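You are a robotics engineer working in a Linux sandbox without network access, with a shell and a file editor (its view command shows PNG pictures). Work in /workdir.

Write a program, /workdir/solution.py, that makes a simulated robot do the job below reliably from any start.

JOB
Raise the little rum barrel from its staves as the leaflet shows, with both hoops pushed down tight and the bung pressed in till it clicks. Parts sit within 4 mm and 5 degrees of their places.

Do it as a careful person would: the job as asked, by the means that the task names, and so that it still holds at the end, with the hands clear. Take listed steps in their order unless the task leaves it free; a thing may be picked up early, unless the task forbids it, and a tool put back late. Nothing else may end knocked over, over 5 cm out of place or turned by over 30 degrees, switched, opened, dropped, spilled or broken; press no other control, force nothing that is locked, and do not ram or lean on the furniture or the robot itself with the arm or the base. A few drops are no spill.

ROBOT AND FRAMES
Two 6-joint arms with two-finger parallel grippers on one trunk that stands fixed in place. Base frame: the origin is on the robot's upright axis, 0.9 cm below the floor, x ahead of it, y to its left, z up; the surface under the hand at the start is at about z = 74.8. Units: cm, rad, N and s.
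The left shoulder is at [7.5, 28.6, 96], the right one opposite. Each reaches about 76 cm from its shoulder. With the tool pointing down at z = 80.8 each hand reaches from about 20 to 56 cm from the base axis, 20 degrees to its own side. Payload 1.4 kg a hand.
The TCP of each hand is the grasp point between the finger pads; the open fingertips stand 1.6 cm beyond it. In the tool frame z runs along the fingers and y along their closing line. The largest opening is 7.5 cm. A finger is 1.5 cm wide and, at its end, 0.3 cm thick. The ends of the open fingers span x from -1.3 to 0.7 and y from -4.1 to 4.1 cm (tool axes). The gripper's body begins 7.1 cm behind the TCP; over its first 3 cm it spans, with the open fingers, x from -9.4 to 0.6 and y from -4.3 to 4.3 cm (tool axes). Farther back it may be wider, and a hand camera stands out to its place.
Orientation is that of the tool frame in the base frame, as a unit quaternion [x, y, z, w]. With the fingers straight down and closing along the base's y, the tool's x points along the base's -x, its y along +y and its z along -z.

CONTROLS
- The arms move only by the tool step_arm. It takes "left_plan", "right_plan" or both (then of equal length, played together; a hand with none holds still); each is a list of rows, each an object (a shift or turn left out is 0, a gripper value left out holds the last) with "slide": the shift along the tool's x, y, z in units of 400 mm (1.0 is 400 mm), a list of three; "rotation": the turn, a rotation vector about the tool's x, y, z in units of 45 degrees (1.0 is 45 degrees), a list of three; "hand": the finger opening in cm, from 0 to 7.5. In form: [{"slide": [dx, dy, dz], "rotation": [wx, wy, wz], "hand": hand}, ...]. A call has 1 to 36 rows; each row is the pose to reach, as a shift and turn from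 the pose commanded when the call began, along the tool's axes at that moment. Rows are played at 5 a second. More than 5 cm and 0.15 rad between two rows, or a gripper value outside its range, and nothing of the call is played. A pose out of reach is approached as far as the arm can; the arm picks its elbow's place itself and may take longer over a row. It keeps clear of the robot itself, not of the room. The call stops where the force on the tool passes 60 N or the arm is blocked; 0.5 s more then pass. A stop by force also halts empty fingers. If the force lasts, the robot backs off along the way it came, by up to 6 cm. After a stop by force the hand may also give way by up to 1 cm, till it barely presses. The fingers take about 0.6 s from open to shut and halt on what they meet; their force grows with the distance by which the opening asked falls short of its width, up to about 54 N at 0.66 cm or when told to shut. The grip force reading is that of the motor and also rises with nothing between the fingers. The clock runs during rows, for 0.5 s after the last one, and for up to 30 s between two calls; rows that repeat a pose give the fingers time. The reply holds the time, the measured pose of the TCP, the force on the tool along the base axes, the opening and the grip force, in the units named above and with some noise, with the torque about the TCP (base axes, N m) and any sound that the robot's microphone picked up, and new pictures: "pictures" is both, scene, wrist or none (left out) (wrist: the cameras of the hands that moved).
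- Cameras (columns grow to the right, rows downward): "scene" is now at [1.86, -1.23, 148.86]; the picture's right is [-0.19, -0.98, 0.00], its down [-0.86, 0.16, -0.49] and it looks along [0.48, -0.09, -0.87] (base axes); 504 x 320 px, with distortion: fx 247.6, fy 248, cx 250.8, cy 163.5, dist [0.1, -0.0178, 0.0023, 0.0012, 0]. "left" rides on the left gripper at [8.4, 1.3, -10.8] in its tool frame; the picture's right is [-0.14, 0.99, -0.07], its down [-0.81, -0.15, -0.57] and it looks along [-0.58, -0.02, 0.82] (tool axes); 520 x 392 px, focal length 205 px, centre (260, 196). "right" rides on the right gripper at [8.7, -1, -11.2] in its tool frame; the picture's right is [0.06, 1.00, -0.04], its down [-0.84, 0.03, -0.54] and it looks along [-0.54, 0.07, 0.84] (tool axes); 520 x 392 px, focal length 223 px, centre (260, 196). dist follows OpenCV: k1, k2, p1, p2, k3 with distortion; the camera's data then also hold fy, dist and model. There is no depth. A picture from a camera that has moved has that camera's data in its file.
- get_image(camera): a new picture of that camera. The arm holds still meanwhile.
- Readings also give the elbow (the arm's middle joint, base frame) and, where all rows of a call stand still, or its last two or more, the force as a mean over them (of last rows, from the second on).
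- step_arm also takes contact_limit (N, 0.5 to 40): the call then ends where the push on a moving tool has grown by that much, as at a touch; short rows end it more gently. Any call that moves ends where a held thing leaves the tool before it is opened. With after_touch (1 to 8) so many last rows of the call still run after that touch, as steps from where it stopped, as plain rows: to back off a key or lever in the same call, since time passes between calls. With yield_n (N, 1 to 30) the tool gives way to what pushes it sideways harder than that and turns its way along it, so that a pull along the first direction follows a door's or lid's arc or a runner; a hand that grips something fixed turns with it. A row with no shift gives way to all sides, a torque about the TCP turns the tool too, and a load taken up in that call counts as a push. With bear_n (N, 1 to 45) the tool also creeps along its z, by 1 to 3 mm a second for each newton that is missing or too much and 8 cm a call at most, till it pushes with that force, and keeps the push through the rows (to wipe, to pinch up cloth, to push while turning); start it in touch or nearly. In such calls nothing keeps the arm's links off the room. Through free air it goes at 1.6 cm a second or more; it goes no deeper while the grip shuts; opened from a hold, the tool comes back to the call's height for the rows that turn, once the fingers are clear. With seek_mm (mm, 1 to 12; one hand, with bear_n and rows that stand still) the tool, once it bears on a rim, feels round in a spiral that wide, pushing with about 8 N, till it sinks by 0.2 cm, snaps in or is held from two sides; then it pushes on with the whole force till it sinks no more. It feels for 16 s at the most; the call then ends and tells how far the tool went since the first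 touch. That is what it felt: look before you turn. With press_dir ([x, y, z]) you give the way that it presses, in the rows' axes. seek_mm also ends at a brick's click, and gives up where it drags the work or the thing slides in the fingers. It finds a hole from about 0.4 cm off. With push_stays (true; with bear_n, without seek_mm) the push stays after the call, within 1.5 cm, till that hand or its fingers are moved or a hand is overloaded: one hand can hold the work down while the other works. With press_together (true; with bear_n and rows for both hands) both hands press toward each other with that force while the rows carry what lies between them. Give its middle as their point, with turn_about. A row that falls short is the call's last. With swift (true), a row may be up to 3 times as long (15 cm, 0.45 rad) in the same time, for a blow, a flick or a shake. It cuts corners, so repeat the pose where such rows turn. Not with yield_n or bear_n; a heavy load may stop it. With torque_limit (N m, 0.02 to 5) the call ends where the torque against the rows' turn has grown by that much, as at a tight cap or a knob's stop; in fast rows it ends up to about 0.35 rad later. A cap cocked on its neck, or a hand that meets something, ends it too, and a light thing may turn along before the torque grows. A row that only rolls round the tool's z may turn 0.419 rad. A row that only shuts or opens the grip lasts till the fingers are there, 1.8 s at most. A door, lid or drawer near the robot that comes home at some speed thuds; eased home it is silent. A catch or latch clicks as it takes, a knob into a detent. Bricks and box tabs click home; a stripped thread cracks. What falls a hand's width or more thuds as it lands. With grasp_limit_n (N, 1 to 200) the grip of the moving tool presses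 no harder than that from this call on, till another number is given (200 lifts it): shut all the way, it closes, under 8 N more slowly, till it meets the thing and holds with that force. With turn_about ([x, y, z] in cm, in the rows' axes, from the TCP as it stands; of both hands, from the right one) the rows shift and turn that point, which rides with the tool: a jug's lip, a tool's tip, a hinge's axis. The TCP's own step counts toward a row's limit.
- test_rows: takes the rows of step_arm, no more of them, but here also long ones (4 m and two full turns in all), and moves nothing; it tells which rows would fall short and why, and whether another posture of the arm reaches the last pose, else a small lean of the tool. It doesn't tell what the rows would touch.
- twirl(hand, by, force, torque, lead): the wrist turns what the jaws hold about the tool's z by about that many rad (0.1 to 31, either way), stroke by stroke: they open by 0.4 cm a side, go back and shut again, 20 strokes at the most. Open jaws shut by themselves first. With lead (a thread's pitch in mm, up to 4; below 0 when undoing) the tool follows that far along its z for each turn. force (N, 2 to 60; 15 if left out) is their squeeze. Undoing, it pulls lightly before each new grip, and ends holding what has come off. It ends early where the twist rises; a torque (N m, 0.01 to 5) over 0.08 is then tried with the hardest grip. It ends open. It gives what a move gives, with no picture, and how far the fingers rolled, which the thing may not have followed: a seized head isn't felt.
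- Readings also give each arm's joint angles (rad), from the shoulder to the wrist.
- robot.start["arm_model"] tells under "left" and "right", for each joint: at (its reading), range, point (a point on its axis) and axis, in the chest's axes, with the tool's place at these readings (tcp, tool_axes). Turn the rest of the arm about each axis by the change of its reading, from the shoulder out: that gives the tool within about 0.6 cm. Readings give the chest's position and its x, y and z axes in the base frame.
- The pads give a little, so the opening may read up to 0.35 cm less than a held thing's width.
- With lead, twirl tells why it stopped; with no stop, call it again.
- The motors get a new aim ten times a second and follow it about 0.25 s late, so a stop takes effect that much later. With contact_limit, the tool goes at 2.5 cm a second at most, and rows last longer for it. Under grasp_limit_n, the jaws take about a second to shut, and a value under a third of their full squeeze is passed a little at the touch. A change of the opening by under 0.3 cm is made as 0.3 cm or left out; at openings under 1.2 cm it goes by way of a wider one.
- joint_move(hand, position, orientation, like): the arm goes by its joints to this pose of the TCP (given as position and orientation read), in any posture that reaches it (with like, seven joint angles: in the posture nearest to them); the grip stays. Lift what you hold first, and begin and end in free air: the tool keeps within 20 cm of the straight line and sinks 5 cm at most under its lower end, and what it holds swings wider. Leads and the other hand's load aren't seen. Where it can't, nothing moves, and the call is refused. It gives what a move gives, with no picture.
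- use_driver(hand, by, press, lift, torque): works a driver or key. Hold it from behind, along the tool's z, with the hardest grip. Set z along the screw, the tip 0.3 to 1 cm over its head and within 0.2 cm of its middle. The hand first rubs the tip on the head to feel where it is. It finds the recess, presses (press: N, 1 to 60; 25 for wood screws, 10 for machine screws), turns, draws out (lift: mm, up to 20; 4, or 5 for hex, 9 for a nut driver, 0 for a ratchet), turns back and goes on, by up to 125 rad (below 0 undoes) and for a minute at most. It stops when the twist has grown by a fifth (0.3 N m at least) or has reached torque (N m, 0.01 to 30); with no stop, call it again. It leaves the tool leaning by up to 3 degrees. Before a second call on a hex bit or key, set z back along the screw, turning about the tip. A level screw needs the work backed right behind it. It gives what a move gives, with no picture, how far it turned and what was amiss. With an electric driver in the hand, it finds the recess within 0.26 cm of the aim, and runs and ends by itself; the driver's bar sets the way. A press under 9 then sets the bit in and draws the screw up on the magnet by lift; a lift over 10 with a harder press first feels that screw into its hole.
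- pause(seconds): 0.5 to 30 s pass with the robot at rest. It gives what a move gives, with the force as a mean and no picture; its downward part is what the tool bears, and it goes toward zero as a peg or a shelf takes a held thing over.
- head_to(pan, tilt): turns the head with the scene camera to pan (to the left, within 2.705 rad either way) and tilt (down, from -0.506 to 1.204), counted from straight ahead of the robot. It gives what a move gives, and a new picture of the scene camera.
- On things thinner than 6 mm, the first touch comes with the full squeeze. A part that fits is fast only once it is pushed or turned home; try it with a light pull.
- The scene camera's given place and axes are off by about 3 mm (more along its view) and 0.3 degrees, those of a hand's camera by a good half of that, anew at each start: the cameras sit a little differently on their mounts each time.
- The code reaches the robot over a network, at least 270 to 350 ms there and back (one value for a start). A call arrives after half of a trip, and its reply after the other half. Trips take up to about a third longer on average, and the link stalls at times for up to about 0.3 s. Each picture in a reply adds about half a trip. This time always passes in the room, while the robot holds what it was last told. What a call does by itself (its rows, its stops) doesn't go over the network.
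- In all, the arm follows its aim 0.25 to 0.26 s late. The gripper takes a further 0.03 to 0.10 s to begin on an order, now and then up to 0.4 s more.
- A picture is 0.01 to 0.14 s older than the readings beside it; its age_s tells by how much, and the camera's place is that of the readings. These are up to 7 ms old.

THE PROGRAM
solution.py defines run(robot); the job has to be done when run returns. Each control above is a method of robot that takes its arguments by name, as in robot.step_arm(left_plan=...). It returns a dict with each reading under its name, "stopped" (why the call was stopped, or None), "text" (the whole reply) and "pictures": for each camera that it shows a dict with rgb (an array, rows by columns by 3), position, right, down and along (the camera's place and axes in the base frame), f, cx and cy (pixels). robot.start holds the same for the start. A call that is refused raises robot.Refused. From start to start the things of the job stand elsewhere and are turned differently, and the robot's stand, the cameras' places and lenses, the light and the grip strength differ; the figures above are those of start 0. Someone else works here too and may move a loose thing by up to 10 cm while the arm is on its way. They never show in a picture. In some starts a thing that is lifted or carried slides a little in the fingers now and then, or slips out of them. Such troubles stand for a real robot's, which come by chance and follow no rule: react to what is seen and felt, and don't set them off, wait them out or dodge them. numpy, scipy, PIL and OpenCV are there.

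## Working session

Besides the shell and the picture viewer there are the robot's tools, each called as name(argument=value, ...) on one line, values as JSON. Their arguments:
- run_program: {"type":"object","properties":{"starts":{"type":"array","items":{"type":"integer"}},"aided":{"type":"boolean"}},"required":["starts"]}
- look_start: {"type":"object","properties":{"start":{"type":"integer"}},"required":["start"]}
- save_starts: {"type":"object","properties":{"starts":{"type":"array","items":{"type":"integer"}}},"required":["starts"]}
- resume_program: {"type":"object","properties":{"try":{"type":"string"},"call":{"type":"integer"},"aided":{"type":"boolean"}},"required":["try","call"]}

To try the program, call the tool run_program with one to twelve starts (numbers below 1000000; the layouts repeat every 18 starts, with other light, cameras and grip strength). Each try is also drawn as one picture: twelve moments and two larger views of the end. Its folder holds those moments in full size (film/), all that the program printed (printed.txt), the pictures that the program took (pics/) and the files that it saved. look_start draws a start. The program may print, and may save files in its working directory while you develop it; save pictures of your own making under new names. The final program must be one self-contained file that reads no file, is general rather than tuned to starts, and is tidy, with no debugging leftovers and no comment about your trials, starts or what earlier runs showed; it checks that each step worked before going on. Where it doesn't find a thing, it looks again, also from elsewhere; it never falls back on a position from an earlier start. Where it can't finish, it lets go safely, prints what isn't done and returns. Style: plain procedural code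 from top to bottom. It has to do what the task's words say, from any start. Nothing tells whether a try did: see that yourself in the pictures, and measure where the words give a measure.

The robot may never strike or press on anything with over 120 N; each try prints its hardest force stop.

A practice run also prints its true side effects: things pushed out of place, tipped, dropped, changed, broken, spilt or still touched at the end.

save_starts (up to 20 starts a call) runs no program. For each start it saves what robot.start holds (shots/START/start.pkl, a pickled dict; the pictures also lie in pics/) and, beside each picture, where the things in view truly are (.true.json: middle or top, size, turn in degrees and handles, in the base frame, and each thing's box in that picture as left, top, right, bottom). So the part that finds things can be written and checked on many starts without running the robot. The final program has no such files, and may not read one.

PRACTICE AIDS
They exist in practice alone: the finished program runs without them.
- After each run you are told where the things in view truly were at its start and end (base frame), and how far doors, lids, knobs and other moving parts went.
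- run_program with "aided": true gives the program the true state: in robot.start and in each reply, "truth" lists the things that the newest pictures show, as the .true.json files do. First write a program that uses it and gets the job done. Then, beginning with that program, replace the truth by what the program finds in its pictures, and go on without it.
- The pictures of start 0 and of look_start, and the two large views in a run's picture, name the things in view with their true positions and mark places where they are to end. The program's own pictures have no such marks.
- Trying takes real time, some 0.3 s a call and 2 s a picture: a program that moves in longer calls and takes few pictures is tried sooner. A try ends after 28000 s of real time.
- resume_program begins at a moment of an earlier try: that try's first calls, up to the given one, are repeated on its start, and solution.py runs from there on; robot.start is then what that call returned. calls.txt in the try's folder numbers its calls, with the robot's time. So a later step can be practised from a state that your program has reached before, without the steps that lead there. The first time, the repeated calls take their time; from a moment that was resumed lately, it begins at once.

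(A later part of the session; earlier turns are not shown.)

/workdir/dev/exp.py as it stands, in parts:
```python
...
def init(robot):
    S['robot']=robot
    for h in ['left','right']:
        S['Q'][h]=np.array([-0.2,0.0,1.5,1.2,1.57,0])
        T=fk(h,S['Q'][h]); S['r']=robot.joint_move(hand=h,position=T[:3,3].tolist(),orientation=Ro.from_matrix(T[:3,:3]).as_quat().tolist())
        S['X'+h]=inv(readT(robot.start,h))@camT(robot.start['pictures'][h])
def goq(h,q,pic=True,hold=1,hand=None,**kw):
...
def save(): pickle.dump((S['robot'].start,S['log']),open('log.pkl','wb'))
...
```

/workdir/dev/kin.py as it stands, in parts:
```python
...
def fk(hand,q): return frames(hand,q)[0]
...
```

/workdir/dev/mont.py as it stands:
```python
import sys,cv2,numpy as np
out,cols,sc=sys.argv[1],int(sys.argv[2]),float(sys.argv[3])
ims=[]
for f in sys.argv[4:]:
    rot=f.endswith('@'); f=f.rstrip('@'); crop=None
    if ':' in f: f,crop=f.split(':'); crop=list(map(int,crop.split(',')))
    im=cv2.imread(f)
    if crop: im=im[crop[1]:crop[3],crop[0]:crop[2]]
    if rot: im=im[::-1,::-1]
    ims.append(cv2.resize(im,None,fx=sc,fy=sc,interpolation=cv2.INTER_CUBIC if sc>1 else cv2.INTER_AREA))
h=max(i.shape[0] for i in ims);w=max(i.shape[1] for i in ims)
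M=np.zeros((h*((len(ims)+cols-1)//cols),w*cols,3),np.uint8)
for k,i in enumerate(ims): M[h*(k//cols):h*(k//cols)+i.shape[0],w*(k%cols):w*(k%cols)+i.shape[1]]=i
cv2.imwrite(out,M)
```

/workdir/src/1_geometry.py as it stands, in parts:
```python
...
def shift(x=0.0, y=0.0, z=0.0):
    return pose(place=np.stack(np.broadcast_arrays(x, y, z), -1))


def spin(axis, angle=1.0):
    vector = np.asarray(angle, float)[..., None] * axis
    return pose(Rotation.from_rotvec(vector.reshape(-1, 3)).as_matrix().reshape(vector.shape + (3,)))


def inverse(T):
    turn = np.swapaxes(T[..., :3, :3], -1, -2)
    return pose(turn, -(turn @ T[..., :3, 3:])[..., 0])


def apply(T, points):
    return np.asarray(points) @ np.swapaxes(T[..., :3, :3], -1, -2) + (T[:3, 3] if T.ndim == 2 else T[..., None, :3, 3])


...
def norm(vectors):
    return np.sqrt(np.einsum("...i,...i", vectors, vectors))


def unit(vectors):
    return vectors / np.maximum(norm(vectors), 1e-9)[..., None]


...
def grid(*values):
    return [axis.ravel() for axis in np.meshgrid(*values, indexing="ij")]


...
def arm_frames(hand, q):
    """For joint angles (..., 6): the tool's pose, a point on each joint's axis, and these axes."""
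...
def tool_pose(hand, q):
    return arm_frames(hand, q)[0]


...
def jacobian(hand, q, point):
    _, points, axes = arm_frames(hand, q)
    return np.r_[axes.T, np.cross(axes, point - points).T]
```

View /workdir/pics/m.png

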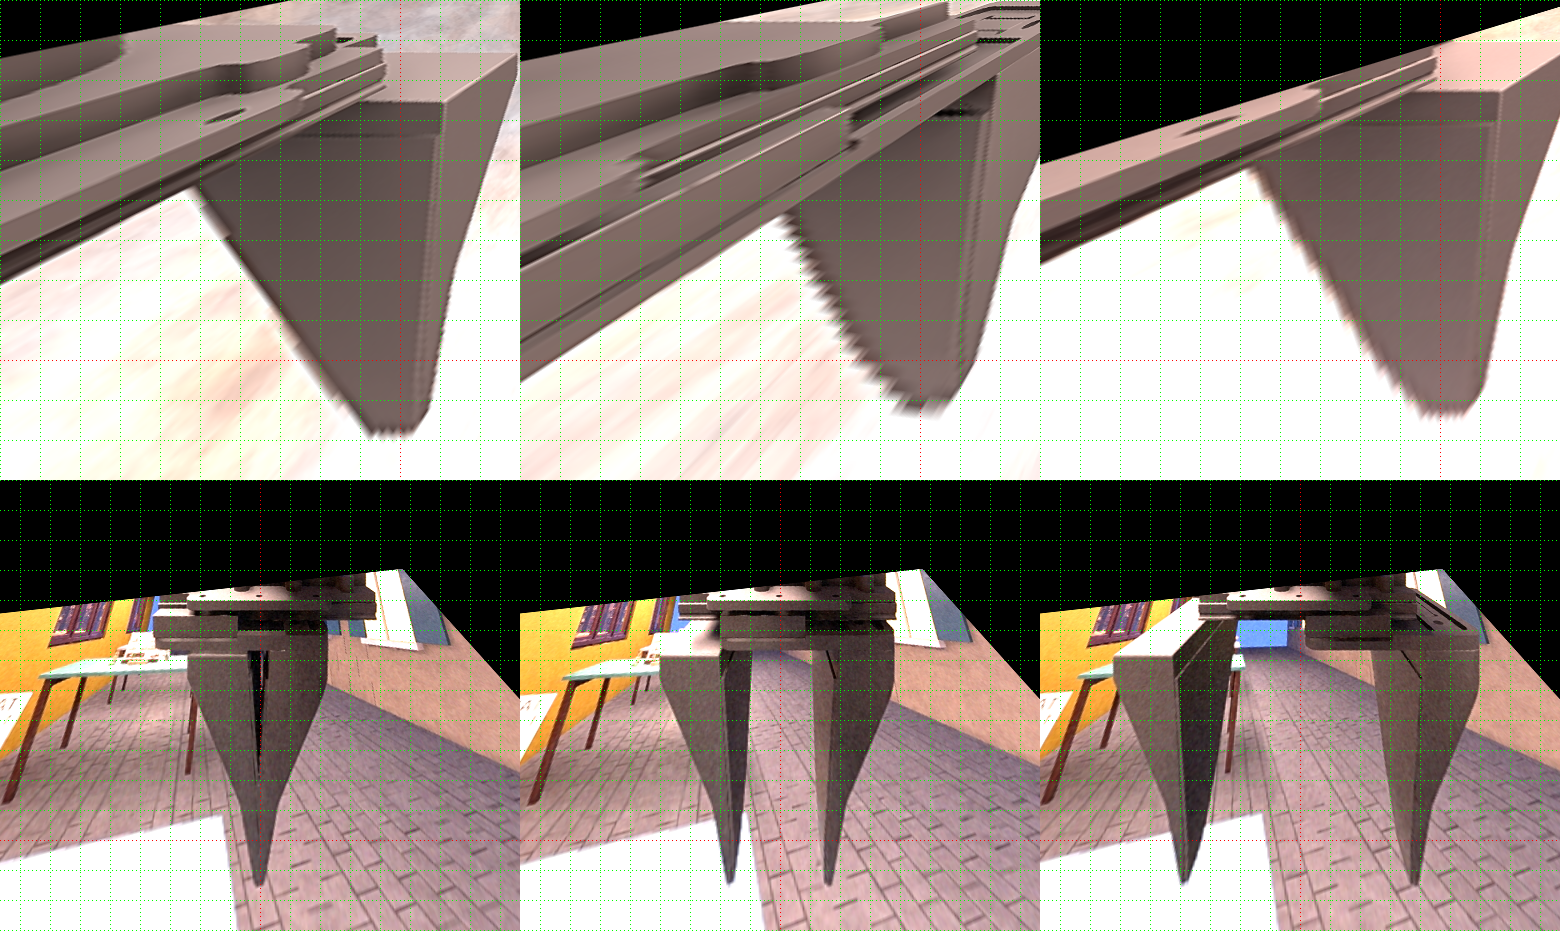

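```bash
cd /workdir; cat > src/2_shapes.py <<'E'


# ---------------------------------------------------------------- shapes of the parts and of the robot

TABLE, OAK, CHAR, STEEL, WALNUT, PINE, BRASS, ROBOT, UNKNOWN = range(9)


def loft(rings, paint):
    """Quads that join each ring of points to the next, and the paint of each quad."""
    low, high = np.asarray(rings[:-1], float), np.asarray(rings[1:], float)
    quads = np.stack([low, np.roll(low, -1, 1), np.roll(high, -1, 1), high], 2)
    paint = np.asarray(paint)
    return quads.reshape(-1, 4, 3), np.broadcast_to(paint[:, None] if paint.ndim == 1 else paint, quads.shape[:2]).ravel()


def capped(rings):
    rings = np.asarray(rings, float)
    return np.concatenate([0 * rings[:1] + rings[0].mean(0), rings, 0 * rings[:1] + rings[-1].mean(0)])


def lathe(profile, paint, sides=32):
    """A turned body from its (radius, height) outline; with eight sides the radius is that of the flats."""
    angle = (np.arange(sides) + 0.5) * 2 * np.pi / sides
    grow = 1 / np.cos(np.pi / sides) ** (1 if sides == 8 else 0.75)
    return loft([np.c_[grow * r * np.cos(angle), grow * r * np.sin(angle), z + 0 * angle] for r, z in profile], paint)


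def rectangle(x0, x1, y0, y1, z):
    return [(x1, y0, z), (x1, y1, z), (x0, y1, z), (x0, y0, z)]


def block(width, length, height):
    rings = [rectangle(-width / 2, width / 2, -length / 2, length / 2, z) for z in (-height / 2, height / 2)]
    return [loft(capped(rings), [CHAR, PINE, PINE])]


def solid(parts):
    quads, paint = (np.concatenate(column) for column in zip(*parts))
    normal = np.cross(quads[:, 2] - quads[:, 0], quads[:, 3] - quads[:, 1])
    real = norm(normal) > 1e-7
    return {"quads": quads[real], "paint": paint[real], "normal": unit(normal[real]), "area": norm(normal[real]) / 2,
            "radius": norm(quads).max()}


FINGER_SECTIONS = np.array([[-6.4, -6.0, 0.9, 2.4], [-4.6, -4.7, 0.8, 2.15], [-1.3, -2.6, 0.7, 0.7],
                            [0.0, -1.75, 0.7, 0.45], [1.6, -0.6, 0.55, 0.2]])   # z, back x, front x, thickness
FINGERTIP = 1.6


def gripper_shape(opening):
    """The gripper, a little oversize, as it hides things in pictures."""
    half, slack = opening / 2, 0.3
    wide = max(half + 2.4, 4.4) + slack
    parts = [loft(capped([rectangle(-7.7, -1.1, -3.3, 3.3, z) for z in (-21, -9)]), ROBOT),
             loft(capped([rectangle(-9.7, 0.9, -4.7, 4.7, z) for z in (-10.3, -7)]), ROBOT),
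             loft(capped([rectangle(-9.7, 1.2, -wide, wide, z) for z in (-7.7, -6)]), ROBOT)]
    for side in (-1, 1):
        rings = [rectangle(back - slack, front + slack, *sorted([side * (half - slack), side * (half + thick + slack)]),
                           z + slack * (z > 1)) for z, back, front, thick in FINGER_SECTIONS]
        parts.append(loft(capped(rings), ROBOT))
    return solid(parts)


def finger_balls():
    balls = []
    for z, count in ((1.45, 3), (0.9, 3), (0.3, 4), (-0.4, 4), (-1.2, 4), (-2.1, 4), (-3.2, 3), (-4.4, 3), (-5.8, 3)):
        back, front, thick = (np.interp(z, FINGER_SECTIONS[:, 0], column) for column in FINGER_SECTIONS.T[1:])
        radius = max(thick / 2, 0.15)
        balls += [(x, radius, z, radius) for x in np.linspace(back + radius, front - radius, count)]
    return np.array(balls + [(-8.2, 1.2, -6.9, 1.2)])


FINGER_BALLS = finger_balls()
PALM_BALLS = np.array([(x, y, -8.3, 2.0) for x in (-7.7, -4.4, -1.1) for y in (-2.9, 0, 2.9)]
                      + [(-4.4, 0, -12, 3.2), (-4.4, 0, -16.6, 3.6), (2.5, 0, -10.6, 1.2), (5.2, 0, -11.3, 1.2),
                         (9.0, 0, -12.0, 3.0)])


def arm_balls(hand, q, opening):
    """Centres (..., n, 3) and radii of balls that cover the arm; those of the fingers come first."""
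    T, points, axes = arm_frames(hand, q)
    finger = FINGER_BALLS + [0, opening / 2, 0, 0]
    tool = np.concatenate([finger, finger * [1, -1, 1, 1], PALM_BALLS])
    shoulder, elbow, knuckle, wrist = (points[..., k, :] for k in (1, 2, 3, 4))
    ahead = -SIDE[hand] * axes[..., 4, :]
    links = [(wrist + 6.5 * ahead, 4.2), ((wrist + knuckle) / 2 + 4 * ahead, 4.0), (knuckle, 4.8), (elbow, 6.5)]
    links += [(elbow + share * (knuckle - elbow), 4.5) for share in (0.2, 0.4, 0.6, 0.8)]
    links += [(shoulder + share * (elbow - shoulder), 4.0) for share in (0.55, 0.75)]
    return (np.concatenate([apply(T, tool[:, :3]), np.stack([centre for centre, _ in links], -2)], -2),
            np.r_[tool[:, 3], [radius for _, radius in links]])
E
cat > dev/choose.py <<'E'
for f in ['1_geometry','2_shapes']: exec(open(f'/workdir/src/{f}.py').read())
np.set_printoptions(precision=2,suppress=True,linewidth=150)
X=shift(8.3,0,-11)@spin(EY,-0.61)@spin(EZ,np.pi/2)
rng=np.random.default_rng(0)
q=np.round(rng.uniform([-.7,-.3,.6,-.2,.75,-1.9],[1.0,1.0,2.2,1.42,2.4,1.9],(300000,6)),2)
T=tool_pose('right',q);C=T@X
g=(C[:,2,2]<-.6)&(C[:,2,3]<116)&(T[:,2,3]>96); q=q[g];C=C[g]
b,r=arm_balls('right',q,7.5)
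g=((b[...,2]-r).min(1)>95.5)&((b[...,1]+r).max(1)<6)&((b[...,0]+r).max(1)<66); q=q[g][:8000];C=C[g][:8000];print(len(q))
x,y=grid(np.arange(19,77,3.),np.arange(-58.5,59,3.)); P=np.c_[x,y,0*x+76]; wt=np.where((abs(y)>42)&(x>62),.3,1)*np.where((abs(y)<18)&(x>38)&(x<62),1.5,1)
c=apply(inverse(C),P); u=c[...,0]/c[...,2]*215; v=c[...,1]/c[...,2]*215
vis=(c[...,2]>0)&(abs(u)<240)&(abs(v)<175)&((v<5)|((abs(u)<35)&(v<90))|((abs(u)>75+v*1.2)))
d=C[:,None,:3,3]-P; Q=vis*(d[...,2]/norm(d))**2.5*35/norm(d)
mir=np.arange(len(P)).reshape(-1,40)[:,::-1].ravel()
def info(i):
    J=jacobian('right',q[i],C[i,:3,3]); Cp=C[i,:3,3]-[45,0,76]
    A=np.c_[J,np.block([[np.eye(3),np.zeros((3,3))],[np.cross(np.eye(3),Cp).T,np.eye(3)]])]/np.array([.005]*3+[.2]*3)[:,None]; return A.T@A
INF=np.array([info(i) for i in range(len(q))])
sel=list(rng.integers(len(q),size=8))
for it in range(5):
    for k in range(8):
        o=sel[:k]+sel[k+1:]; S=Q[o].sum(0)+Q; S=S+S[:,mir]
        H=INF[o].sum(0)+INF+np.diag([400]*6+[100]*3+[.1]*3)
        sc=-(wt*np.exp(-1.2*S)).mean(1)*100+.25*np.linalg.slogdet(H)[1]-.6*np.exp(-(norm(C[:,None,:3,3]-C[o,:3,3])/10)**2).sum(1)
        sel[k]=sc.argmax()
import itertools
sel=min(itertools.permutations(sel),key=lambda p:abs(np.diff(np.r_[[[.2,.1,1.7,1.3,1.57,0]],q[list(p)]],axis=0)).max(1).sum());sel=list(sel)
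b,r=arm_balls('right',q[sel],7.5)
print(np.c_[q[sel],C[sel,:3,3],C[sel,:3,2],(b[...,1]+r).max(1)]);print(q[sel].tolist())
S=(Q[sel]>.35).sum(0);S=S+S[mir]
for row in S.reshape(-1,40)[::-2]: print(''.join(str(min(9,k)) for k in row))
E
python3 dev/choose.py
```

```text
7997
[[  0.89  -0.14   1.63   1.3    1.6    0.88  10.63  -8.99 114.81   0.75   0.19  -0.63  -1.79]
 [ -0.44  -0.21   2.13   1.01   0.9    1.86  35.08 -29.28 115.69   0.08   0.05  -1.   -22.01]
 [ -0.42  -0.06   1.89   1.3    1.41  -0.33  17.29 -38.51 108.12   0.63   0.06  -0.77 -23.67]
 [ -0.47  -0.24   1.88   0.93   1.57  -1.68  25.96 -54.29 115.72   0.61   0.33  -0.72 -21.56]
 [ -0.31   0.28   1.4    1.13   1.53  -1.88  42.72 -54.21 113.14   0.27   0.52  -0.81 -26.34]
 [  0.05   0.47   1.28   1.42   1.98  -1.83  48.79 -41.38 113.3   -0.18   0.17  -0.97 -22.8 ]
 [  0.64   0.74   0.84   1.3    1.79  -1.89  54.56 -10.05 112.38  -0.16   0.32  -0.93   5.58]
 [  0.9    0.15   1.86   0.75   2.32  -1.83  37.72 -10.66 115.39   0.26   0.08  -0.96   5.11]]
[[0.89, -0.14, 1.63, 1.3, 1.6, 0.88], [-0.44, -0.21, 2.13, 1.01, 0.9, 1.86], [-0.42, -0.06, 1.89, 1.3, 1.41, -0.33], [-0.47, -0.24, 1.88, 0.93, 1.57, -1.68], [-0.31, 0.28, 1.4, 1.13, 1.53, -1.88], [0.05, 0.47, 1.28, 1.42, 1.98, -1.83], [0.64, 0.74, 0.84, 1.3, 1.79, -1.89], [0.9, 0.15, 1.86, 0.75, 2.32, -1.83]]
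0001111111110001112222111000111111111000
1122222211111122333223332211111122222211
1122233333333544344444434453333333322211
2344433344433445554444555443344433344432
3334444565443333344444433333445654444333
3333335566533333444664443333356655333333
4444455565556544446776444456555655544444
4444446657766546445555446456677566444444
4444444666564455433443345544656664444444
2333444435443344433333344433445344443332
```

```bash
cd /workdir; cat > solution.py <<'E'
import sys; sys.path.insert(0,'/workdir/dev')
from exp import *
SUR=[[0.89, -0.14, 1.63, 1.3, 1.6, 0.88], [-0.44, -0.21, 2.13, 1.01, 0.9, 1.86], [-0.42, -0.06, 1.89, 1.3, 1.41, -0.33],[0.9, 0.15, 1.86, 0.75, 2.32, -1.83], [0.64, 0.74, 0.84, 1.3, 1.79, -1.89], [0.05, 0.47, 1.28, 1.42, 1.98, -1.83], [-0.31, 0.28, 1.4, 1.13, 1.53, -1.88],[-0.47, -0.24, 1.88, 0.93, 1.57, -1.68]]
def run(robot):
    init(robot)
    for h in ['left','right']:
        for q in SUR:
            T=fk(h,np.array(q))
            r=robot.joint_move(hand=h,position=T[:3,3].tolist(),orientation=Ro.from_matrix(T[:3,:3]).as_quat().tolist())
            S['Q'][h]=np.array(q); goq(h,S['Q'][h],hold=0)
    save()
E
```

```text
(no output)
```

run_program(starts=[0,1,2,5,8,9,11,12,13,14,16,17], aided=true)

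```text
start 0: the program ran to its end; ended at 47 s after 34 calls; force stops 0; side effects: none; picture: runs/010_start0/film.png
truly, at the start (base frame, cm): barrel foot middle [49.0, -12.4, 77.5], turned -20.0 degrees; tap stave middle [33.8, 2.0, 76.5], turned -154.0 degrees; oak stave middle [66.1, -0.8, 76.5], turned -51.0 degrees; oak stave middle [51.5, 4.9, 79.3], turned -10.0 degrees; oak stave middle [67.4, 15.6, 76.0], turned -107.0 degrees; oak stave middle [29.1, -19.0, 76.0], turned -52.0 degrees; oak stave middle [44.9, -30.8, 84.0], turned -103.0 degrees; oak stave middle [46.4, -49.6, 76.8], turned 63.0 degrees; oak stave middle [61.0, -9.5, 76.3], turned -142.0 degrees; wide hoop middle [42.7, 26.5, 75.7], turned -96.0 degrees; small hoop middle [49.0, -51.5, 75.6], turned 148.0 degrees; barrel head middle [32.7, -9.1, 76.0], turned -89.0 degrees; barrel bung middle [26.5, -44.4, 76.3], turned 42.0 degrees; bung block middle [30.2, -34.6, 75.9], turned -143.0 degrees; stave block middle [48.5, -31.5, 76.5], turned -102.0 degrees; stave block middle [49.0, 4.5, 76.5], turned -100.0 degrees
truly, at the end (base frame, cm): barrel foot middle [49.0, -12.4, 77.5], turned -20.0 degrees; tap stave middle [33.8, 2.0, 76.5], turned -154.0 degrees; oak stave middle [66.1, -0.8, 76.5], turned -51.0 degrees; oak stave middle [51.5, 4.9, 79.3], turned -10.0 degrees; oak stave middle [67.4, 15.6, 76.0], turned -107.0 degrees; oak stave middle [29.1, -19.0, 76.0], turned -52.0 degrees; oak stave middle [44.9, -30.8, 84.0], turned -103.0 degrees; oak stave middle [46.4, -49.6, 76.8], turned 63.0 degrees; oak stave middle [61.0, -9.5, 76.3], turned -142.0 degrees; wide hoop middle [42.7, 26.5, 75.7], turned -96.0 degrees; small hoop middle [49.0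, -51.5, 75.6], turned 148.0 degrees; barrel head middle [32.7, -9.1, 76.0], turned -89.0 degrees; barrel bung middle [26.5, -44.4, 76.3], turned 42.0 degrees; bung block middle [30.2, -34.6, 75.9], turned -143.0 degrees; stave block middle [48.5, -31.5, 76.5], turned -102.0 degrees

start 1: the program ran to its end; ended at 48 s after 34 calls; force stops 0; side effects: none; picture: runs/010_start1/film.png
truly, at the start (base frame, cm): barrel foot middle [47.9, -2.4, 77.0], turned 85.0 degrees; tap stave middle [33.4, 28.7, 76.0], turned 175.0 degrees; oak stave middle [42.4, 30.7, 75.5], turned -131.0 degrees; oak stave middle [34.6, 9.5, 75.5], turned 62.0 degrees; oak stave middle [62.3, 9.9, 75.5], turned -101.0 degrees; oak stave middle [46.6, -19.8, 78.8], turned -138.0 degrees; oak stave middle [61.4, -7.6, 75.5], turned 135.0 degrees; oak stave middle [59.5, -32.3, 75.5], turned 124.0 degrees; oak stave middle [26.3, -13.1, 75.5], turned -96.0 degrees; wide hoop middle [57.0, 34.0, 75.2], turned 178.0 degrees; small hoop middle [42.8, -38.2, 75.1], turned -8.0 degrees; barrel head middle [31.1, -1.5, 75.5], turned 84.0 degrees; barrel bung middle [24.3, -25.1, 75.8], turned -61.0 degrees; stave block middle [47.0, -20.2, 76.0], turned -97.0 degrees; bung block middle [30.2, -32.8, 75.4], turned -125.0 degrees; stave block middle [53.8, 19.3, 76.0], turned -89.0 degrees
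truly, at the end (base frame, cm): barrel foot middle [47.9, -2.4, 77.0], turned 85.0 degrees; tap stave middle [33.4, 28.7, 76.0], turned 175.0 degrees; oak stave middle [42.4, 30.7, 75.5], turned -131.0 degrees; oak stave middle [34.6, 9.5, 75.5], turned 62.0 degrees; oak stave middle [62.3, 9.9, 75.5], turned -101.0 degrees; oak stave middle [46.6, -19.8, 78.8], turned -138.0 degrees; oak stave middle [61.4, -7.6, 75.5], turned 135.0 degrees; oak stave middle [59.5, -32.3, 75.5], turned 124.0 degrees; oak stave middle [26.3, -13.1, 75.5], turned -96.0 degrees; wide hoop middle [57.0, 34.0, 75.2], turned 178.0 degrees; small hoop middle [42.8, -38.2, 75.1], turned -8.0 degrees; barrel head middle [31.1, -1.5, 75.5], turned 84.0 degrees; barrel bung middle [24.3, -25.1, 75.8], turned -61.0 degrees; bung block middle [30.2, -32.8, 75.4], turned -125.0 degrees; stave block middle [47.0, -20.2, 76.0], turned -97.0 degrees

start 2: the program ran to its end; ended at 48 s after 34 calls; force stops 0; side effects: none; picture: runs/010_start2/film.png
truly, at the start (base frame, cm): barrel foot middle [52.7, 2.7, 76.2], turned -92.0 degrees; tap stave middle [39.2, 1.9, 75.9], turned -8.0 degrees; oak stave middle [66.5, 14.0, 74.8], turned 43.0 degrees; oak stave middle [30.0, 18.9, 74.8], turned -31.0 degrees; oak stave middle [36.7, 31.4, 74.8], turned -93.0 degrees; oak stave middle [35.0, -36.1, 74.8], turned 16.0 degrees; oak stave middle [46.7, -39.7, 74.8], turned 165.0 degrees; oak stave middle [69.2, 3.8, 74.8], turned 45.0 degrees; oak stave middle [40.5, -14.7, 74.8], turned 179.0 degrees; wide hoop middle [69.7, -31.4, 74.5], turned -42.0 degrees; small hoop middle [56.7, 38.5, 74.3], turned 178.0 degrees; barrel head middle [37.5, 0.4, 74.8], turned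 -55.0 degrees; barrel bung middle [31.4, -12.3, 75.0], turned -174.0 degrees; bung block middle [42.6, -29.4, 76.6], turned -110.0 degrees; stave block middle [48.5, 20.8, 77.4], turned -80.0 degrees; stave block middle [56.9, -13.0, 75.2], turned -55.0 degrees
truly, at the end (base frame, cm): barrel foot middle [52.7, 2.7, 76.2], turned -92.0 degrees; tap stave middle [39.2, 1.9, 75.9], turned -8.0 degrees; oak stave middle [66.5, 14.0, 74.8], turned 43.0 degrees; oak stave middle [30.0, 18.9, 74.8], turned -31.0 degrees; oak stave middle [36.7, 31.4, 74.8], turned -93.0 degrees; oak stave middle [35.0, -36.1, 74.8], turned 16.0 degrees; oak stave middle [46.7, -39.7, 74.8], turned 165.0 degrees; oak stave middle [69.2, 3.8, 74.8], turned 45.0 degrees; oak stave middle [40.5, -14.7, 74.8], turned 179.0 degrees; wide hoop middle [69.7, -31.4, 74.5], turned -42.0 degrees; small hoop middle [56.7, 38.5, 74.3], turned 178.0 degrees; barrel head middle [37.5, 0.4, 74.8], turned -55.0 degrees; barrel bung middle [31.4, -12.3, 75.0], turned -174.0 degrees; bung block middle [42.6, -29.4, 76.6], turned -110.0 degrees; stave block middle [48.5, 20.8, 77.4], turned -80.0 degrees

start 5: the program ran to its end; ended at 49 s after 34 calls; force stops 0; side effects: none; picture: runs/010_start5/film.png
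truly, at the start (base frame, cm): barrel foot middle [44.3, -6.2, 76.8], turned -107.0 degrees; tap stave middle [37.2, 26.1, 75.9], turned -106.0 degrees; oak stave middle [56.8, 21.7, 75.4], turned -122.0 degrees; oak stave middle [64.7, 24.0, 75.4], turned 67.0 degrees; oak stave middle [62.3, 10.3, 75.4], turned 113.0 degrees; oak stave middle [22.1, -12.5, 75.5], turned -5.0 degrees; oak stave middle [53.9, -18.0, 75.6], turned -115.0 degrees; oak stave middle [57.1, -6.5, 75.4], turned 177.0 degrees; oak stave middle [54.0, -28.3, 75.4], turned 18.0 degrees; wide hoop middle [49.1, -52.0, 75.1], turned 34.0 degrees; small hoop middle [45.7, 35.0, 74.9], turned 108.0 degrees; barrel head middle [24.6, -2.6, 75.4], turned -52.0 degrees; barrel bung middle [22.8, -28.8, 75.7], turned -93.0 degrees; stave block middle [40.8, -26.9, 78.1], turned -142.0 degrees; bung block middle [20.6, -36.5, 75.3], turned -93.0 degrees; stave block middle [40.4, 9.0, 75.8], turned -93.0 degrees
truly, at the end (base frame, cm): barrel foot middle [44.3, -6.2, 76.8], turned -107.0 degrees; tap stave middle [37.2, 26.1, 75.9], turned -106.0 degrees; oak stave middle [56.8, 21.7, 75.4], turned -122.0 degrees; oak stave middle [64.7, 24.0, 75.4], turned 67.0 degrees; oak stave middle [62.3, 10.3, 75.4], turned 113.0 degrees; oak stave middle [22.1, -12.5, 75.5], turned -5.0 degrees; oak stave middle [53.9, -18.0, 75.6], turned -115.0 degrees; oak stave middle [57.1, -6.5, 75.4], turned 177.0 degrees; oak stave middle [54.0, -28.3, 75.4], turned 18.0 degrees; wide hoop middle [49.1, -52.0, 75.1], turned 34.0 degrees; small hoop middle [45.7, 35.0, 74.9], turned 108.0 degrees; barrel head middle [24.6, -2.6, 75.4], turned -52.0 degrees; barrel bung middle [22.8, -28.8, 75.7], turned -93.0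 degrees; bung block middle [20.6, -36.5, 75.3], turned -93.0 degrees; stave block middle [40.8, -26.9, 78.1], turned -142.0 degrees

start 8: the program ran to its end; ended at 49 s after 34 calls; force stops 0; side effects: none; picture: runs/010_start8/film.png
truly, at the start (base frame, cm): barrel foot middle [48.6, 11.8, 77.1], turned -74.0 degrees; tap stave middle [62.1, 29.9, 77.2], turned 5.0 degrees; oak stave middle [32.3, 17.5, 75.7], turned 25.0 degrees; oak stave middle [34.4, 38.5, 75.7], turned -80.0 degrees; oak stave middle [36.5, 32.2, 75.7], turned 90.0 degrees; oak stave middle [56.0, -15.7, 75.7], turned 102.0 degrees; oak stave middle [35.9, -8.5, 75.7], turned 130.0 degrees; oak stave middle [69.7, 15.7, 75.7], turned -175.0 degrees; oak stave middle [68.2, 4.5, 75.7], turned 102.0 degrees; wide hoop middle [45.8, 49.3, 75.5], turned -147.0 degrees; small hoop middle [72.1, -25.3, 75.3], turned -133.0 degrees; barrel head middle [34.0, 3.3, 75.7], turned 54.0 degrees; stave block middle [47.5, 26.1, 76.1], turned -79.0 degrees; stave block middle [55.2, -7.1, 78.2], turned -77.0 degrees; bung block middle [47.6, -23.9, 75.6], turned -135.0 degrees
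truly, at the end (base frame, cm): barrel foot middle [48.6, 11.8, 77.1], turned -74.0 degrees; tap stave middle [62.1, 29.9, 77.2], turned 5.0 degrees; oak stave middle [32.3, 17.5, 75.7], turned 25.0 degrees; oak stave middle [34.4, 38.5, 75.7], turned -80.0 degrees; oak stave middle [36.5, 32.2, 75.7], turned 90.0 degrees; oak stave middle [56.0, -15.7, 75.7], turned 102.0 degrees; oak stave middle [35.9, -8.5, 75.7], turned 130.0 degrees; oak stave middle [69.7, 15.7, 75.7], turned -175.0 degrees; oak stave middle [68.2, 4.5, 75.7], turned 102.0 degrees; wide hoop middle [45.8, 49.3, 75.5], turned -147.0 degrees; small hoop middle [72.1, -25.3, 75.3], turned -133.0 degrees; barrel head middle [34.0, 3.3, 75.7], turned 54.0 degrees; barrel bung middle [70.6, -5.7, 76.0], turned -68.0 degrees; stave block middle [47.5, 26.1, 76.1], turned -79.0 degrees; bung block middle [47.6, -23.9, 75.6], turned -135.0 degrees

start 9: the program ran to its end; ended at 49 s after 34 calls; force stops 0; side effects: none; picture: runs/010_start9/film.png
truly, at the start (base frame, cm): barrel foot middle [54.7, 9.7, 77.2], turned -175.0 degrees; tap stave middle [23.5, 33.8, 77.3], turned -44.0 degrees; oak stave middle [65.4, 40.2, 75.8], turned 83.0 degrees; oak stave middle [39.4, 35.7, 75.8], turned 88.0 degrees; oak stave middle [39.9, 40.5, 75.8], turned -94.0 degrees; oak stave middle [44.9, -12.9, 76.1], turned 78.0 degrees; oak stave middle [31.6, -6.9, 75.9], turned -56.0 degrees; oak stave middle [55.4, -17.8, 76.0], turned 68.0 degrees; oak stave middle [47.7, -26.5, 76.1], turned 81.0 degrees; wide hoop middle [41.6, 51.5, 75.6], turned -130.0 degrees; small hoop middle [58.2, -27.3, 75.4], turned -77.0 degrees; barrel head middle [34.1, 11.0, 75.9], turned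 -24.0 degrees; barrel bung middle [36.4, 0.9, 76.1], turned 105.0 degrees; stave block middle [45.3, 29.5, 78.4], turned -81.0 degrees; bung block middle [40.9, -18.5, 75.8], turned -80.0 degrees; stave block middle [53.1, -5.9, 76.2], turned -109.0 degrees
truly, at the end (base frame, cm): barrel foot middle [54.7, 9.7, 77.2], turned -175.0 degrees; tap stave middle [23.5, 33.8, 77.3], turned -44.0 degrees; oak stave middle [65.4, 40.2, 75.8], turned 83.0 degrees; oak stave middle [39.4, 35.7, 75.8], turned 88.0 degrees; oak stave middle [39.9, 40.5, 75.8], turned -94.0 degrees; oak stave middle [44.9, -12.9, 76.1], turned 78.0 degrees; oak stave middle [31.6, -6.9, 75.9], turned -56.0 degrees; oak stave middle [55.4, -17.8, 76.0], turned 68.0 degrees; oak stave middle [47.7, -26.5, 76.1], turned 81.0 degrees; wide hoop middle [41.6, 51.5, 75.6], turned -130.0 degrees; small hoop middle [58.2, -27.3, 75.4], turned -77.0 degrees; barrel head middle [34.1, 11.0, 75.9], turned -24.0 degrees; stave block middle [45.3, 29.5, 78.4], turned -81.0 degrees; bung block middle [40.9, -18.5, 75.8], turned -80.0 degrees

start 11: the program ran to its end; ended at 47 s after 34 calls; force stops 0; side effects: none; picture: runs/010_start11/film.png
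truly, at the start (base frame, cm): barrel foot middle [46.7, -7.2, 76.8], turned -100.0 degrees; tap stave middle [35.2, 11.8, 82.8], turned -85.0 degrees; oak stave middle [31.8, 18.7, 75.5], turned 95.0 degrees; oak stave middle [61.9, 15.9, 75.5], turned -173.0 degrees; oak stave middle [63.0, 3.9, 75.5], turned 108.0 degrees; oak stave middle [48.9, -30.5, 76.0], turned -142.0 degrees; oak stave middle [48.2, -30.9, 77.3], turned 150.0 degrees; oak stave middle [29.3, -25.2, 75.5], turned -102.0 degrees; oak stave middle [64.1, -9.8, 75.5], turned 2.0 degrees; wide hoop middle [67.7, -43.7, 75.2], turned -174.0 degrees; small hoop middle [47.6, 31.1, 75.0], turned -108.0 degrees; barrel head middle [32.4, -5.0, 75.5], turned 74.0 degrees; barrel bung middle [28.8, -38.7, 75.7], turned 152.0 degrees; bung block middle [36.9, -41.0, 75.4], turned -86.0 degrees; stave block middle [48.4, -20.7, 75.8], turned -87.0 degrees; stave block middle [45.8, 12.7, 75.8], turned -85.0 degrees
truly, at the end (base frame, cm): barrel foot middle [46.7, -7.2, 76.8], turned -100.0 degrees; tap stave middle [35.2, 11.8, 82.8], turned -85.0 degrees; oak stave middle [31.8, 18.7, 75.5], turned 95.0 degrees; oak stave middle [61.9, 15.9, 75.5], turned -173.0 degrees; oak stave middle [63.0, 3.9, 75.5], turned 108.0 degrees; oak stave middle [48.9, -30.5, 76.0], turned -142.0 degrees; oak stave middle [48.2, -30.9, 77.3], turned 150.0 degrees; oak stave middle [29.3, -25.2, 75.5], turned -102.0 degrees; oak stave middle [64.1, -9.8, 75.5], turned 2.0 degrees; wide hoop middle [67.7, -43.7, 75.2], turned -174.0 degrees; small hoop middle [47.6, 31.1, 75.0], turned -108.0 degrees; barrel head middle [32.4, -5.0, 75.5], turned 74.0 degrees; barrel bung middle [28.8, -38.7, 75.7], turned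 152.0 degrees; bung block middle [36.9, -41.0, 75.4], turned -86.0 degrees

start 12: the program ran to its end; ended at 50 s after 34 calls; force stops 0; side effects: none; picture: runs/010_start12/film.png
truly, at the start (base frame, cm): barrel foot middle [51.2, -8.7, 77.3], turned -99.0 degrees; tap stave middle [67.7, 13.7, 77.6], turned -1.0 degrees; oak stave middle [50.5, 27.2, 76.0], turned -2.0 degrees; oak stave middle [39.5, 20.7, 76.0], turned 160.0 degrees; oak stave middle [57.6, 1.7, 77.6], turned -28.0 degrees; oak stave middle [30.8, -16.8, 76.0], turned -61.0 degrees; oak stave middle [58.2, -31.4, 76.0], turned 139.0 degrees; oak stave middle [63.3, -13.9, 76.0], turned 164.0 degrees; oak stave middle [43.0, -31.8, 76.0], turned 78.0 degrees; wide hoop middle [67.3, 32.7, 75.7], turned -108.0 degrees; small hoop middle [42.4, -42.4, 75.6], turned 82.0 degrees; barrel head middle [34.0, -1.5, 76.0], turned 0.0 degrees; barrel bung middle [22.8, -30.4, 76.2], turned -156.0 degrees; bung block middle [26.8, -36.7, 77.7], turned -116.0 degrees; stave block middle [53.6, 11.0, 78.4], turned -96.0 degrees; stave block middle [44.7, -24.4, 76.4], turned -104.0 degrees
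truly, at the end (base frame, cm): barrel foot middle [51.2, -8.7, 77.3], turned -99.0 degrees; tap stave middle [67.7, 13.7, 77.6], turned -1.0 degrees; oak stave middle [50.5, 27.2, 76.0], turned -2.0 degrees; oak stave middle [39.5, 20.7, 76.0], turned 160.0 degrees; oak stave middle [57.6, 1.7, 77.6], turned -28.0 degrees; oak stave middle [30.8, -16.8, 76.0], turned -61.0 degrees; oak stave middle [58.2, -31.4, 76.0], turned 139.0 degrees; oak stave middle [63.3, -13.9, 76.0], turned 164.0 degrees; oak stave middle [43.0, -31.8, 76.0], turned 78.0 degrees; wide hoop middle [67.3, 32.7, 75.7], turned -108.0 degrees; small hoop middle [42.4, -42.4, 75.6], turned 82.0 degrees; barrel head middle [34.0, -1.5, 76.0], turned 0.0 degrees; barrel bung middle [22.8, -30.4, 76.2], turned -156.0 degrees; bung block middle [26.8, -36.7, 77.7], turned -116.0 degrees; stave block middle [44.7, -24.4, 76.4], turned -104.0 degrees

start 13: the program ran to its end; ended at 49 s after 34 calls; force stops 0; side effects: none; picture: runs/010_start13/film.png
truly, at the start (base frame, cm): barrel foot middle [57.2, -15.6, 75.5], turned -168.0 degrees; tap stave middle [56.9, 14.1, 74.2], turned 106.0 degrees; oak stave middle [38.2, 13.9, 74.1], turned -140.0 degrees; oak stave middle [64.1, 5.5, 74.1], turned 170.0 degrees; oak stave middle [42.7, 22.0, 74.1], turned 52.0 degrees; oak stave middle [33.5, -51.5, 74.3], turned 51.0 degrees; oak stave middle [24.8, -41.6, 74.1], turned -11.0 degrees; oak stave middle [48.3, -34.9, 81.4], turned -96.0 degrees; oak stave middle [62.7, -37.5, 74.1], turned 178.0 degrees; wide hoop middle [56.6, 28.0, 73.8], turned 105.0 degrees; small hoop middle [49.0, -50.7, 73.7], turned -10.0 degrees; barrel head middle [34.4, -15.8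, 74.1], turned 25.0 degrees; barrel bung middle [33.6, -26.3, 74.4], turned 6.0 degrees; stave block middle [46.3, -34.7, 74.5], turned -95.0 degrees; bung block middle [31.3, -43.0, 74.0], turned 94.0 degrees; stave block middle [48.7, -0.4, 74.5], turned -66.0 degrees
truly, at the end (base frame, cm): barrel foot middle [57.2, -15.6, 75.5], turned -168.0 degrees; tap stave middle [56.9, 14.1, 74.2], turned 106.0 degrees; oak stave middle [38.2, 13.9, 74.1], turned -140.0 degrees; oak stave middle [64.1, 5.5, 74.1], turned 170.0 degrees; oak stave middle [42.7, 22.0, 74.1], turned 52.0 degrees; oak stave middle [33.5, -51.5, 74.3], turned 51.0 degrees; oak stave middle [24.8, -41.6, 74.1], turned -11.0 degrees; oak stave middle [48.3, -34.9, 81.4], turned -96.0 degrees; oak stave middle [62.7, -37.5, 74.1], turned 178.0 degrees; wide hoop middle [56.6, 28.0, 73.8], turned 105.0 degrees; small hoop middle [49.0, -50.7, 73.7], turned -10.0 degrees; barrel head middle [34.4, -15.8, 74.1], turned 25.0 degrees; barrel bung middle [33.6, -26.3, 74.4], turned 6.0 degrees; bung block middle [31.3, -43.0, 74.0], turned 94.0 degrees; stave block middle [46.3, -34.7, 74.5], turned -95.0 degrees

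start 14: the program ran to its end; ended at 47 s after 34 calls; force stops 0; side effects: none; picture: runs/010_start14/film.png
truly, at the start (base frame, cm): barrel foot middle [58.7, -0.7, 77.1], turned 107.0 degrees; tap stave middle [51.5, 21.2, 82.8], turned -1.0 degrees; oak stave middle [66.2, 23.7, 75.6], turned -164.0 degrees; oak stave middle [30.2, 16.9, 75.6], turned 40.0 degrees; oak stave middle [45.2, 35.6, 75.6], turned 2.0 degrees; oak stave middle [37.4, 8.5, 75.6], turned -57.0 degrees; oak stave middle [28.3, -19.0, 75.6], turned -36.0 degrees; oak stave middle [63.0, -29.5, 76.9], turned 22.0 degrees; oak stave middle [60.2, -31.1, 75.8], turned -67.0 degrees; wide hoop middle [55.8, 32.7, 75.3], turned -93.0 degrees; small hoop middle [48.3, -34.3, 75.1], turned -101.0 degrees; barrel head middle [32.0, -0.7, 75.6], turned -20.0 degrees; barrel bung middle [33.7, -22.5, 75.9], turned -120.0 degrees; stave block middle [47.8, -16.7, 76.0], turned -96.0 degrees; bung block middle [35.4, -29.3, 75.5], turned -58.0 degrees; stave block middle [51.2, 18.2, 76.0], turned -96.0 degrees
truly, at the end (base frame, cm): barrel foot middle [58.7, -0.7, 77.1], turned 107.0 degrees; tap stave middle [51.5, 21.2, 82.8], turned -1.0 degrees; oak stave middle [66.2, 23.7, 75.6], turned -164.0 degrees; oak stave middle [30.2, 16.9, 75.6], turned 40.0 degrees; oak stave middle [45.2, 35.6, 75.6], turned 2.0 degrees; oak stave middle [37.4, 8.5, 75.6], turned -57.0 degrees; oak stave middle [28.3, -19.0, 75.6], turned -36.0 degrees; oak stave middle [63.0, -29.5, 76.9], turned 22.0 degrees; oak stave middle [60.2, -31.1, 75.8], turned -67.0 degrees; wide hoop middle [55.8, 32.7, 75.3], turned -93.0 degrees; small hoop middle [48.3, -34.3, 75.1], turned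 -101.0 degrees; barrel head middle [32.0, -0.7, 75.6], turned -20.0 degrees; barrel bung middle [33.7, -22.5, 75.9], turned -120.0 degrees; bung block middle [35.4, -29.3, 75.5], turned -58.0 degrees

start 16: the program ran to its end; ended at 48 s after 34 calls; force stops 0; side effects: none; picture: runs/010_start16/film.png
truly, at the start (base frame, cm): barrel foot middle [41.5, 0.1, 76.3], turned -100.0 degrees; tap stave middle [26.1, 12.4, 76.5], turned -148.0 degrees; oak stave middle [22.3, 28.3, 74.9], turned -104.0 degrees; oak stave middle [42.3, 17.7, 82.4], turned -66.0 degrees; oak stave middle [55.3, 11.5, 74.9], turned 159.0 degrees; oak stave middle [58.7, -22.8, 74.9], turned 17.0 degrees; oak stave middle [59.9, -5.5, 74.9], turned -15.0 degrees; oak stave middle [45.5, -16.4, 82.4], turned -89.0 degrees; oak stave middle [58.7, -14.5, 76.6], turned -98.0 degrees; wide hoop middle [53.1, -40.0, 74.7], turned -55.0 degrees; small hoop middle [40.3, 36.4, 74.5], turned 64.0 degrees; barrel head middle [23.8, -6.4, 75.0], turned -33.0 degrees; barrel bung middle [26.8, -24.7, 75.2], turned 11.0 degrees; stave block middle [43.5, -16.5, 75.3], turned -88.0 degrees; bung block middle [28.5, -35.8, 74.9], turned -121.0 degrees; stave block middle [40.4, 16.9, 75.3], turned -66.0 degrees
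truly, at the end (base frame, cm): barrel foot middle [41.5, 0.1, 76.3], turned -100.0 degrees; tap stave middle [26.1, 12.4, 76.5], turned -148.0 degrees; oak stave middle [22.3, 28.3, 74.9], turned -104.0 degrees; oak stave middle [42.3, 17.7, 82.4], turned -66.0 degrees; oak stave middle [55.3, 11.5, 74.9], turned 159.0 degrees; oak stave middle [58.7, -22.8, 74.9], turned 17.0 degrees; oak stave middle [59.9, -5.5, 74.9], turned -15.0 degrees; oak stave middle [45.5, -16.4, 82.4], turned -89.0 degrees; oak stave middle [58.7, -14.5, 76.6], turned -98.0 degrees; wide hoop middle [53.1, -40.0, 74.7], turned -55.0 degrees; small hoop middle [40.3, 36.4, 74.5], turned 64.0 degrees; barrel head middle [23.8, -6.4, 75.0], turned -33.0 degrees; barrel bung middle [26.8, -24.7, 75.2], turned 11.0 degrees; bung block middle [28.5, -35.8, 74.9], turned -121.0 degrees; stave block middle [40.4, 16.9, 75.3], turned -66.0 degrees; stave block middle [43.5, -16.5, 75.3], turned -88.0 degrees

start 17: the program ran to its end; ended at 47 s after 34 calls; force stops 0; side effects: none; picture: runs/010_start17/film.png
truly, at the start (base frame, cm): barrel foot middle [52.3, -7.1, 76.5], turned 5.0 degrees; tap stave middle [33.7, 23.1, 76.8], turned 58.0 degrees; oak stave middle [63.5, 10.7, 75.0], turned -159.0 degrees; oak stave middle [50.8, 24.0, 75.0], turned 66.0 degrees; oak stave middle [52.4, 14.2, 83.1], turned -82.0 degrees; oak stave middle [30.7, -16.4, 75.7], turned 157.0 degrees; oak stave middle [43.7, -21.4, 83.1], turned -94.0 degrees; oak stave middle [32.2, -42.4, 75.0], turned 40.0 degrees; oak stave middle [57.8, -16.7, 77.3], turned -58.0 degrees; wide hoop middle [52.6, 35.1, 74.6], turned -71.0 degrees; small hoop middle [57.7, -35.9, 74.5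], turned 15.0 degrees; barrel head middle [33.8, -10.0, 75.0], turned 171.0 degrees; barrel bung middle [31.5, -26.8, 75.2], turned -40.0 degrees; stave block middle [44.3, 13.1, 75.4], turned -82.0 degrees; stave block middle [47.4, -21.7, 75.4], turned -94.0 degrees; bung block middle [36.6, -34.4, 74.9], turned -102.0 degrees
truly, at the end (base frame, cm): barrel foot middle [52.3, -7.1, 76.5], turned 5.0 degrees; tap stave middle [33.7, 23.1, 76.8], turned 58.0 degrees; oak stave middle [63.5, 10.7, 75.0], turned -159.0 degrees; oak stave middle [50.8, 24.0, 75.0], turned 66.0 degrees; oak stave middle [52.4, 14.2, 83.1], turned -82.0 degrees; oak stave middle [30.7, -16.4, 75.7], turned 157.0 degrees; oak stave middle [43.7, -21.4, 83.1], turned -94.0 degrees; oak stave middle [32.2, -42.4, 75.0], turned 40.0 degrees; oak stave middle [57.8, -16.7, 77.3], turned -58.0 degrees; wide hoop middle [52.6, 35.1, 74.6], turned -71.0 degrees; small hoop middle [57.7, -35.9, 74.5], turned 15.0 degrees; barrel head middle [33.8, -10.0, 75.0], turned 171.0 degrees; barrel bung middle [31.5, -26.8, 75.2], turned -40.0 degrees; bung block middle [36.6, -34.4, 74.9], turned -102.0 degrees; stave block middle [47.4, -21.7, 75.4], turned -94.0 degrees
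```

```bash
cd /workdir; python3 dev/mont.py pics/m.png 4 0.8 $(for s in 0 1 2 5 8 9 11 12 13 14 16 17; do ls runs/010_start$s/pics/*_left.png | sed -n 5p; done)
```

```text
(no output)
```

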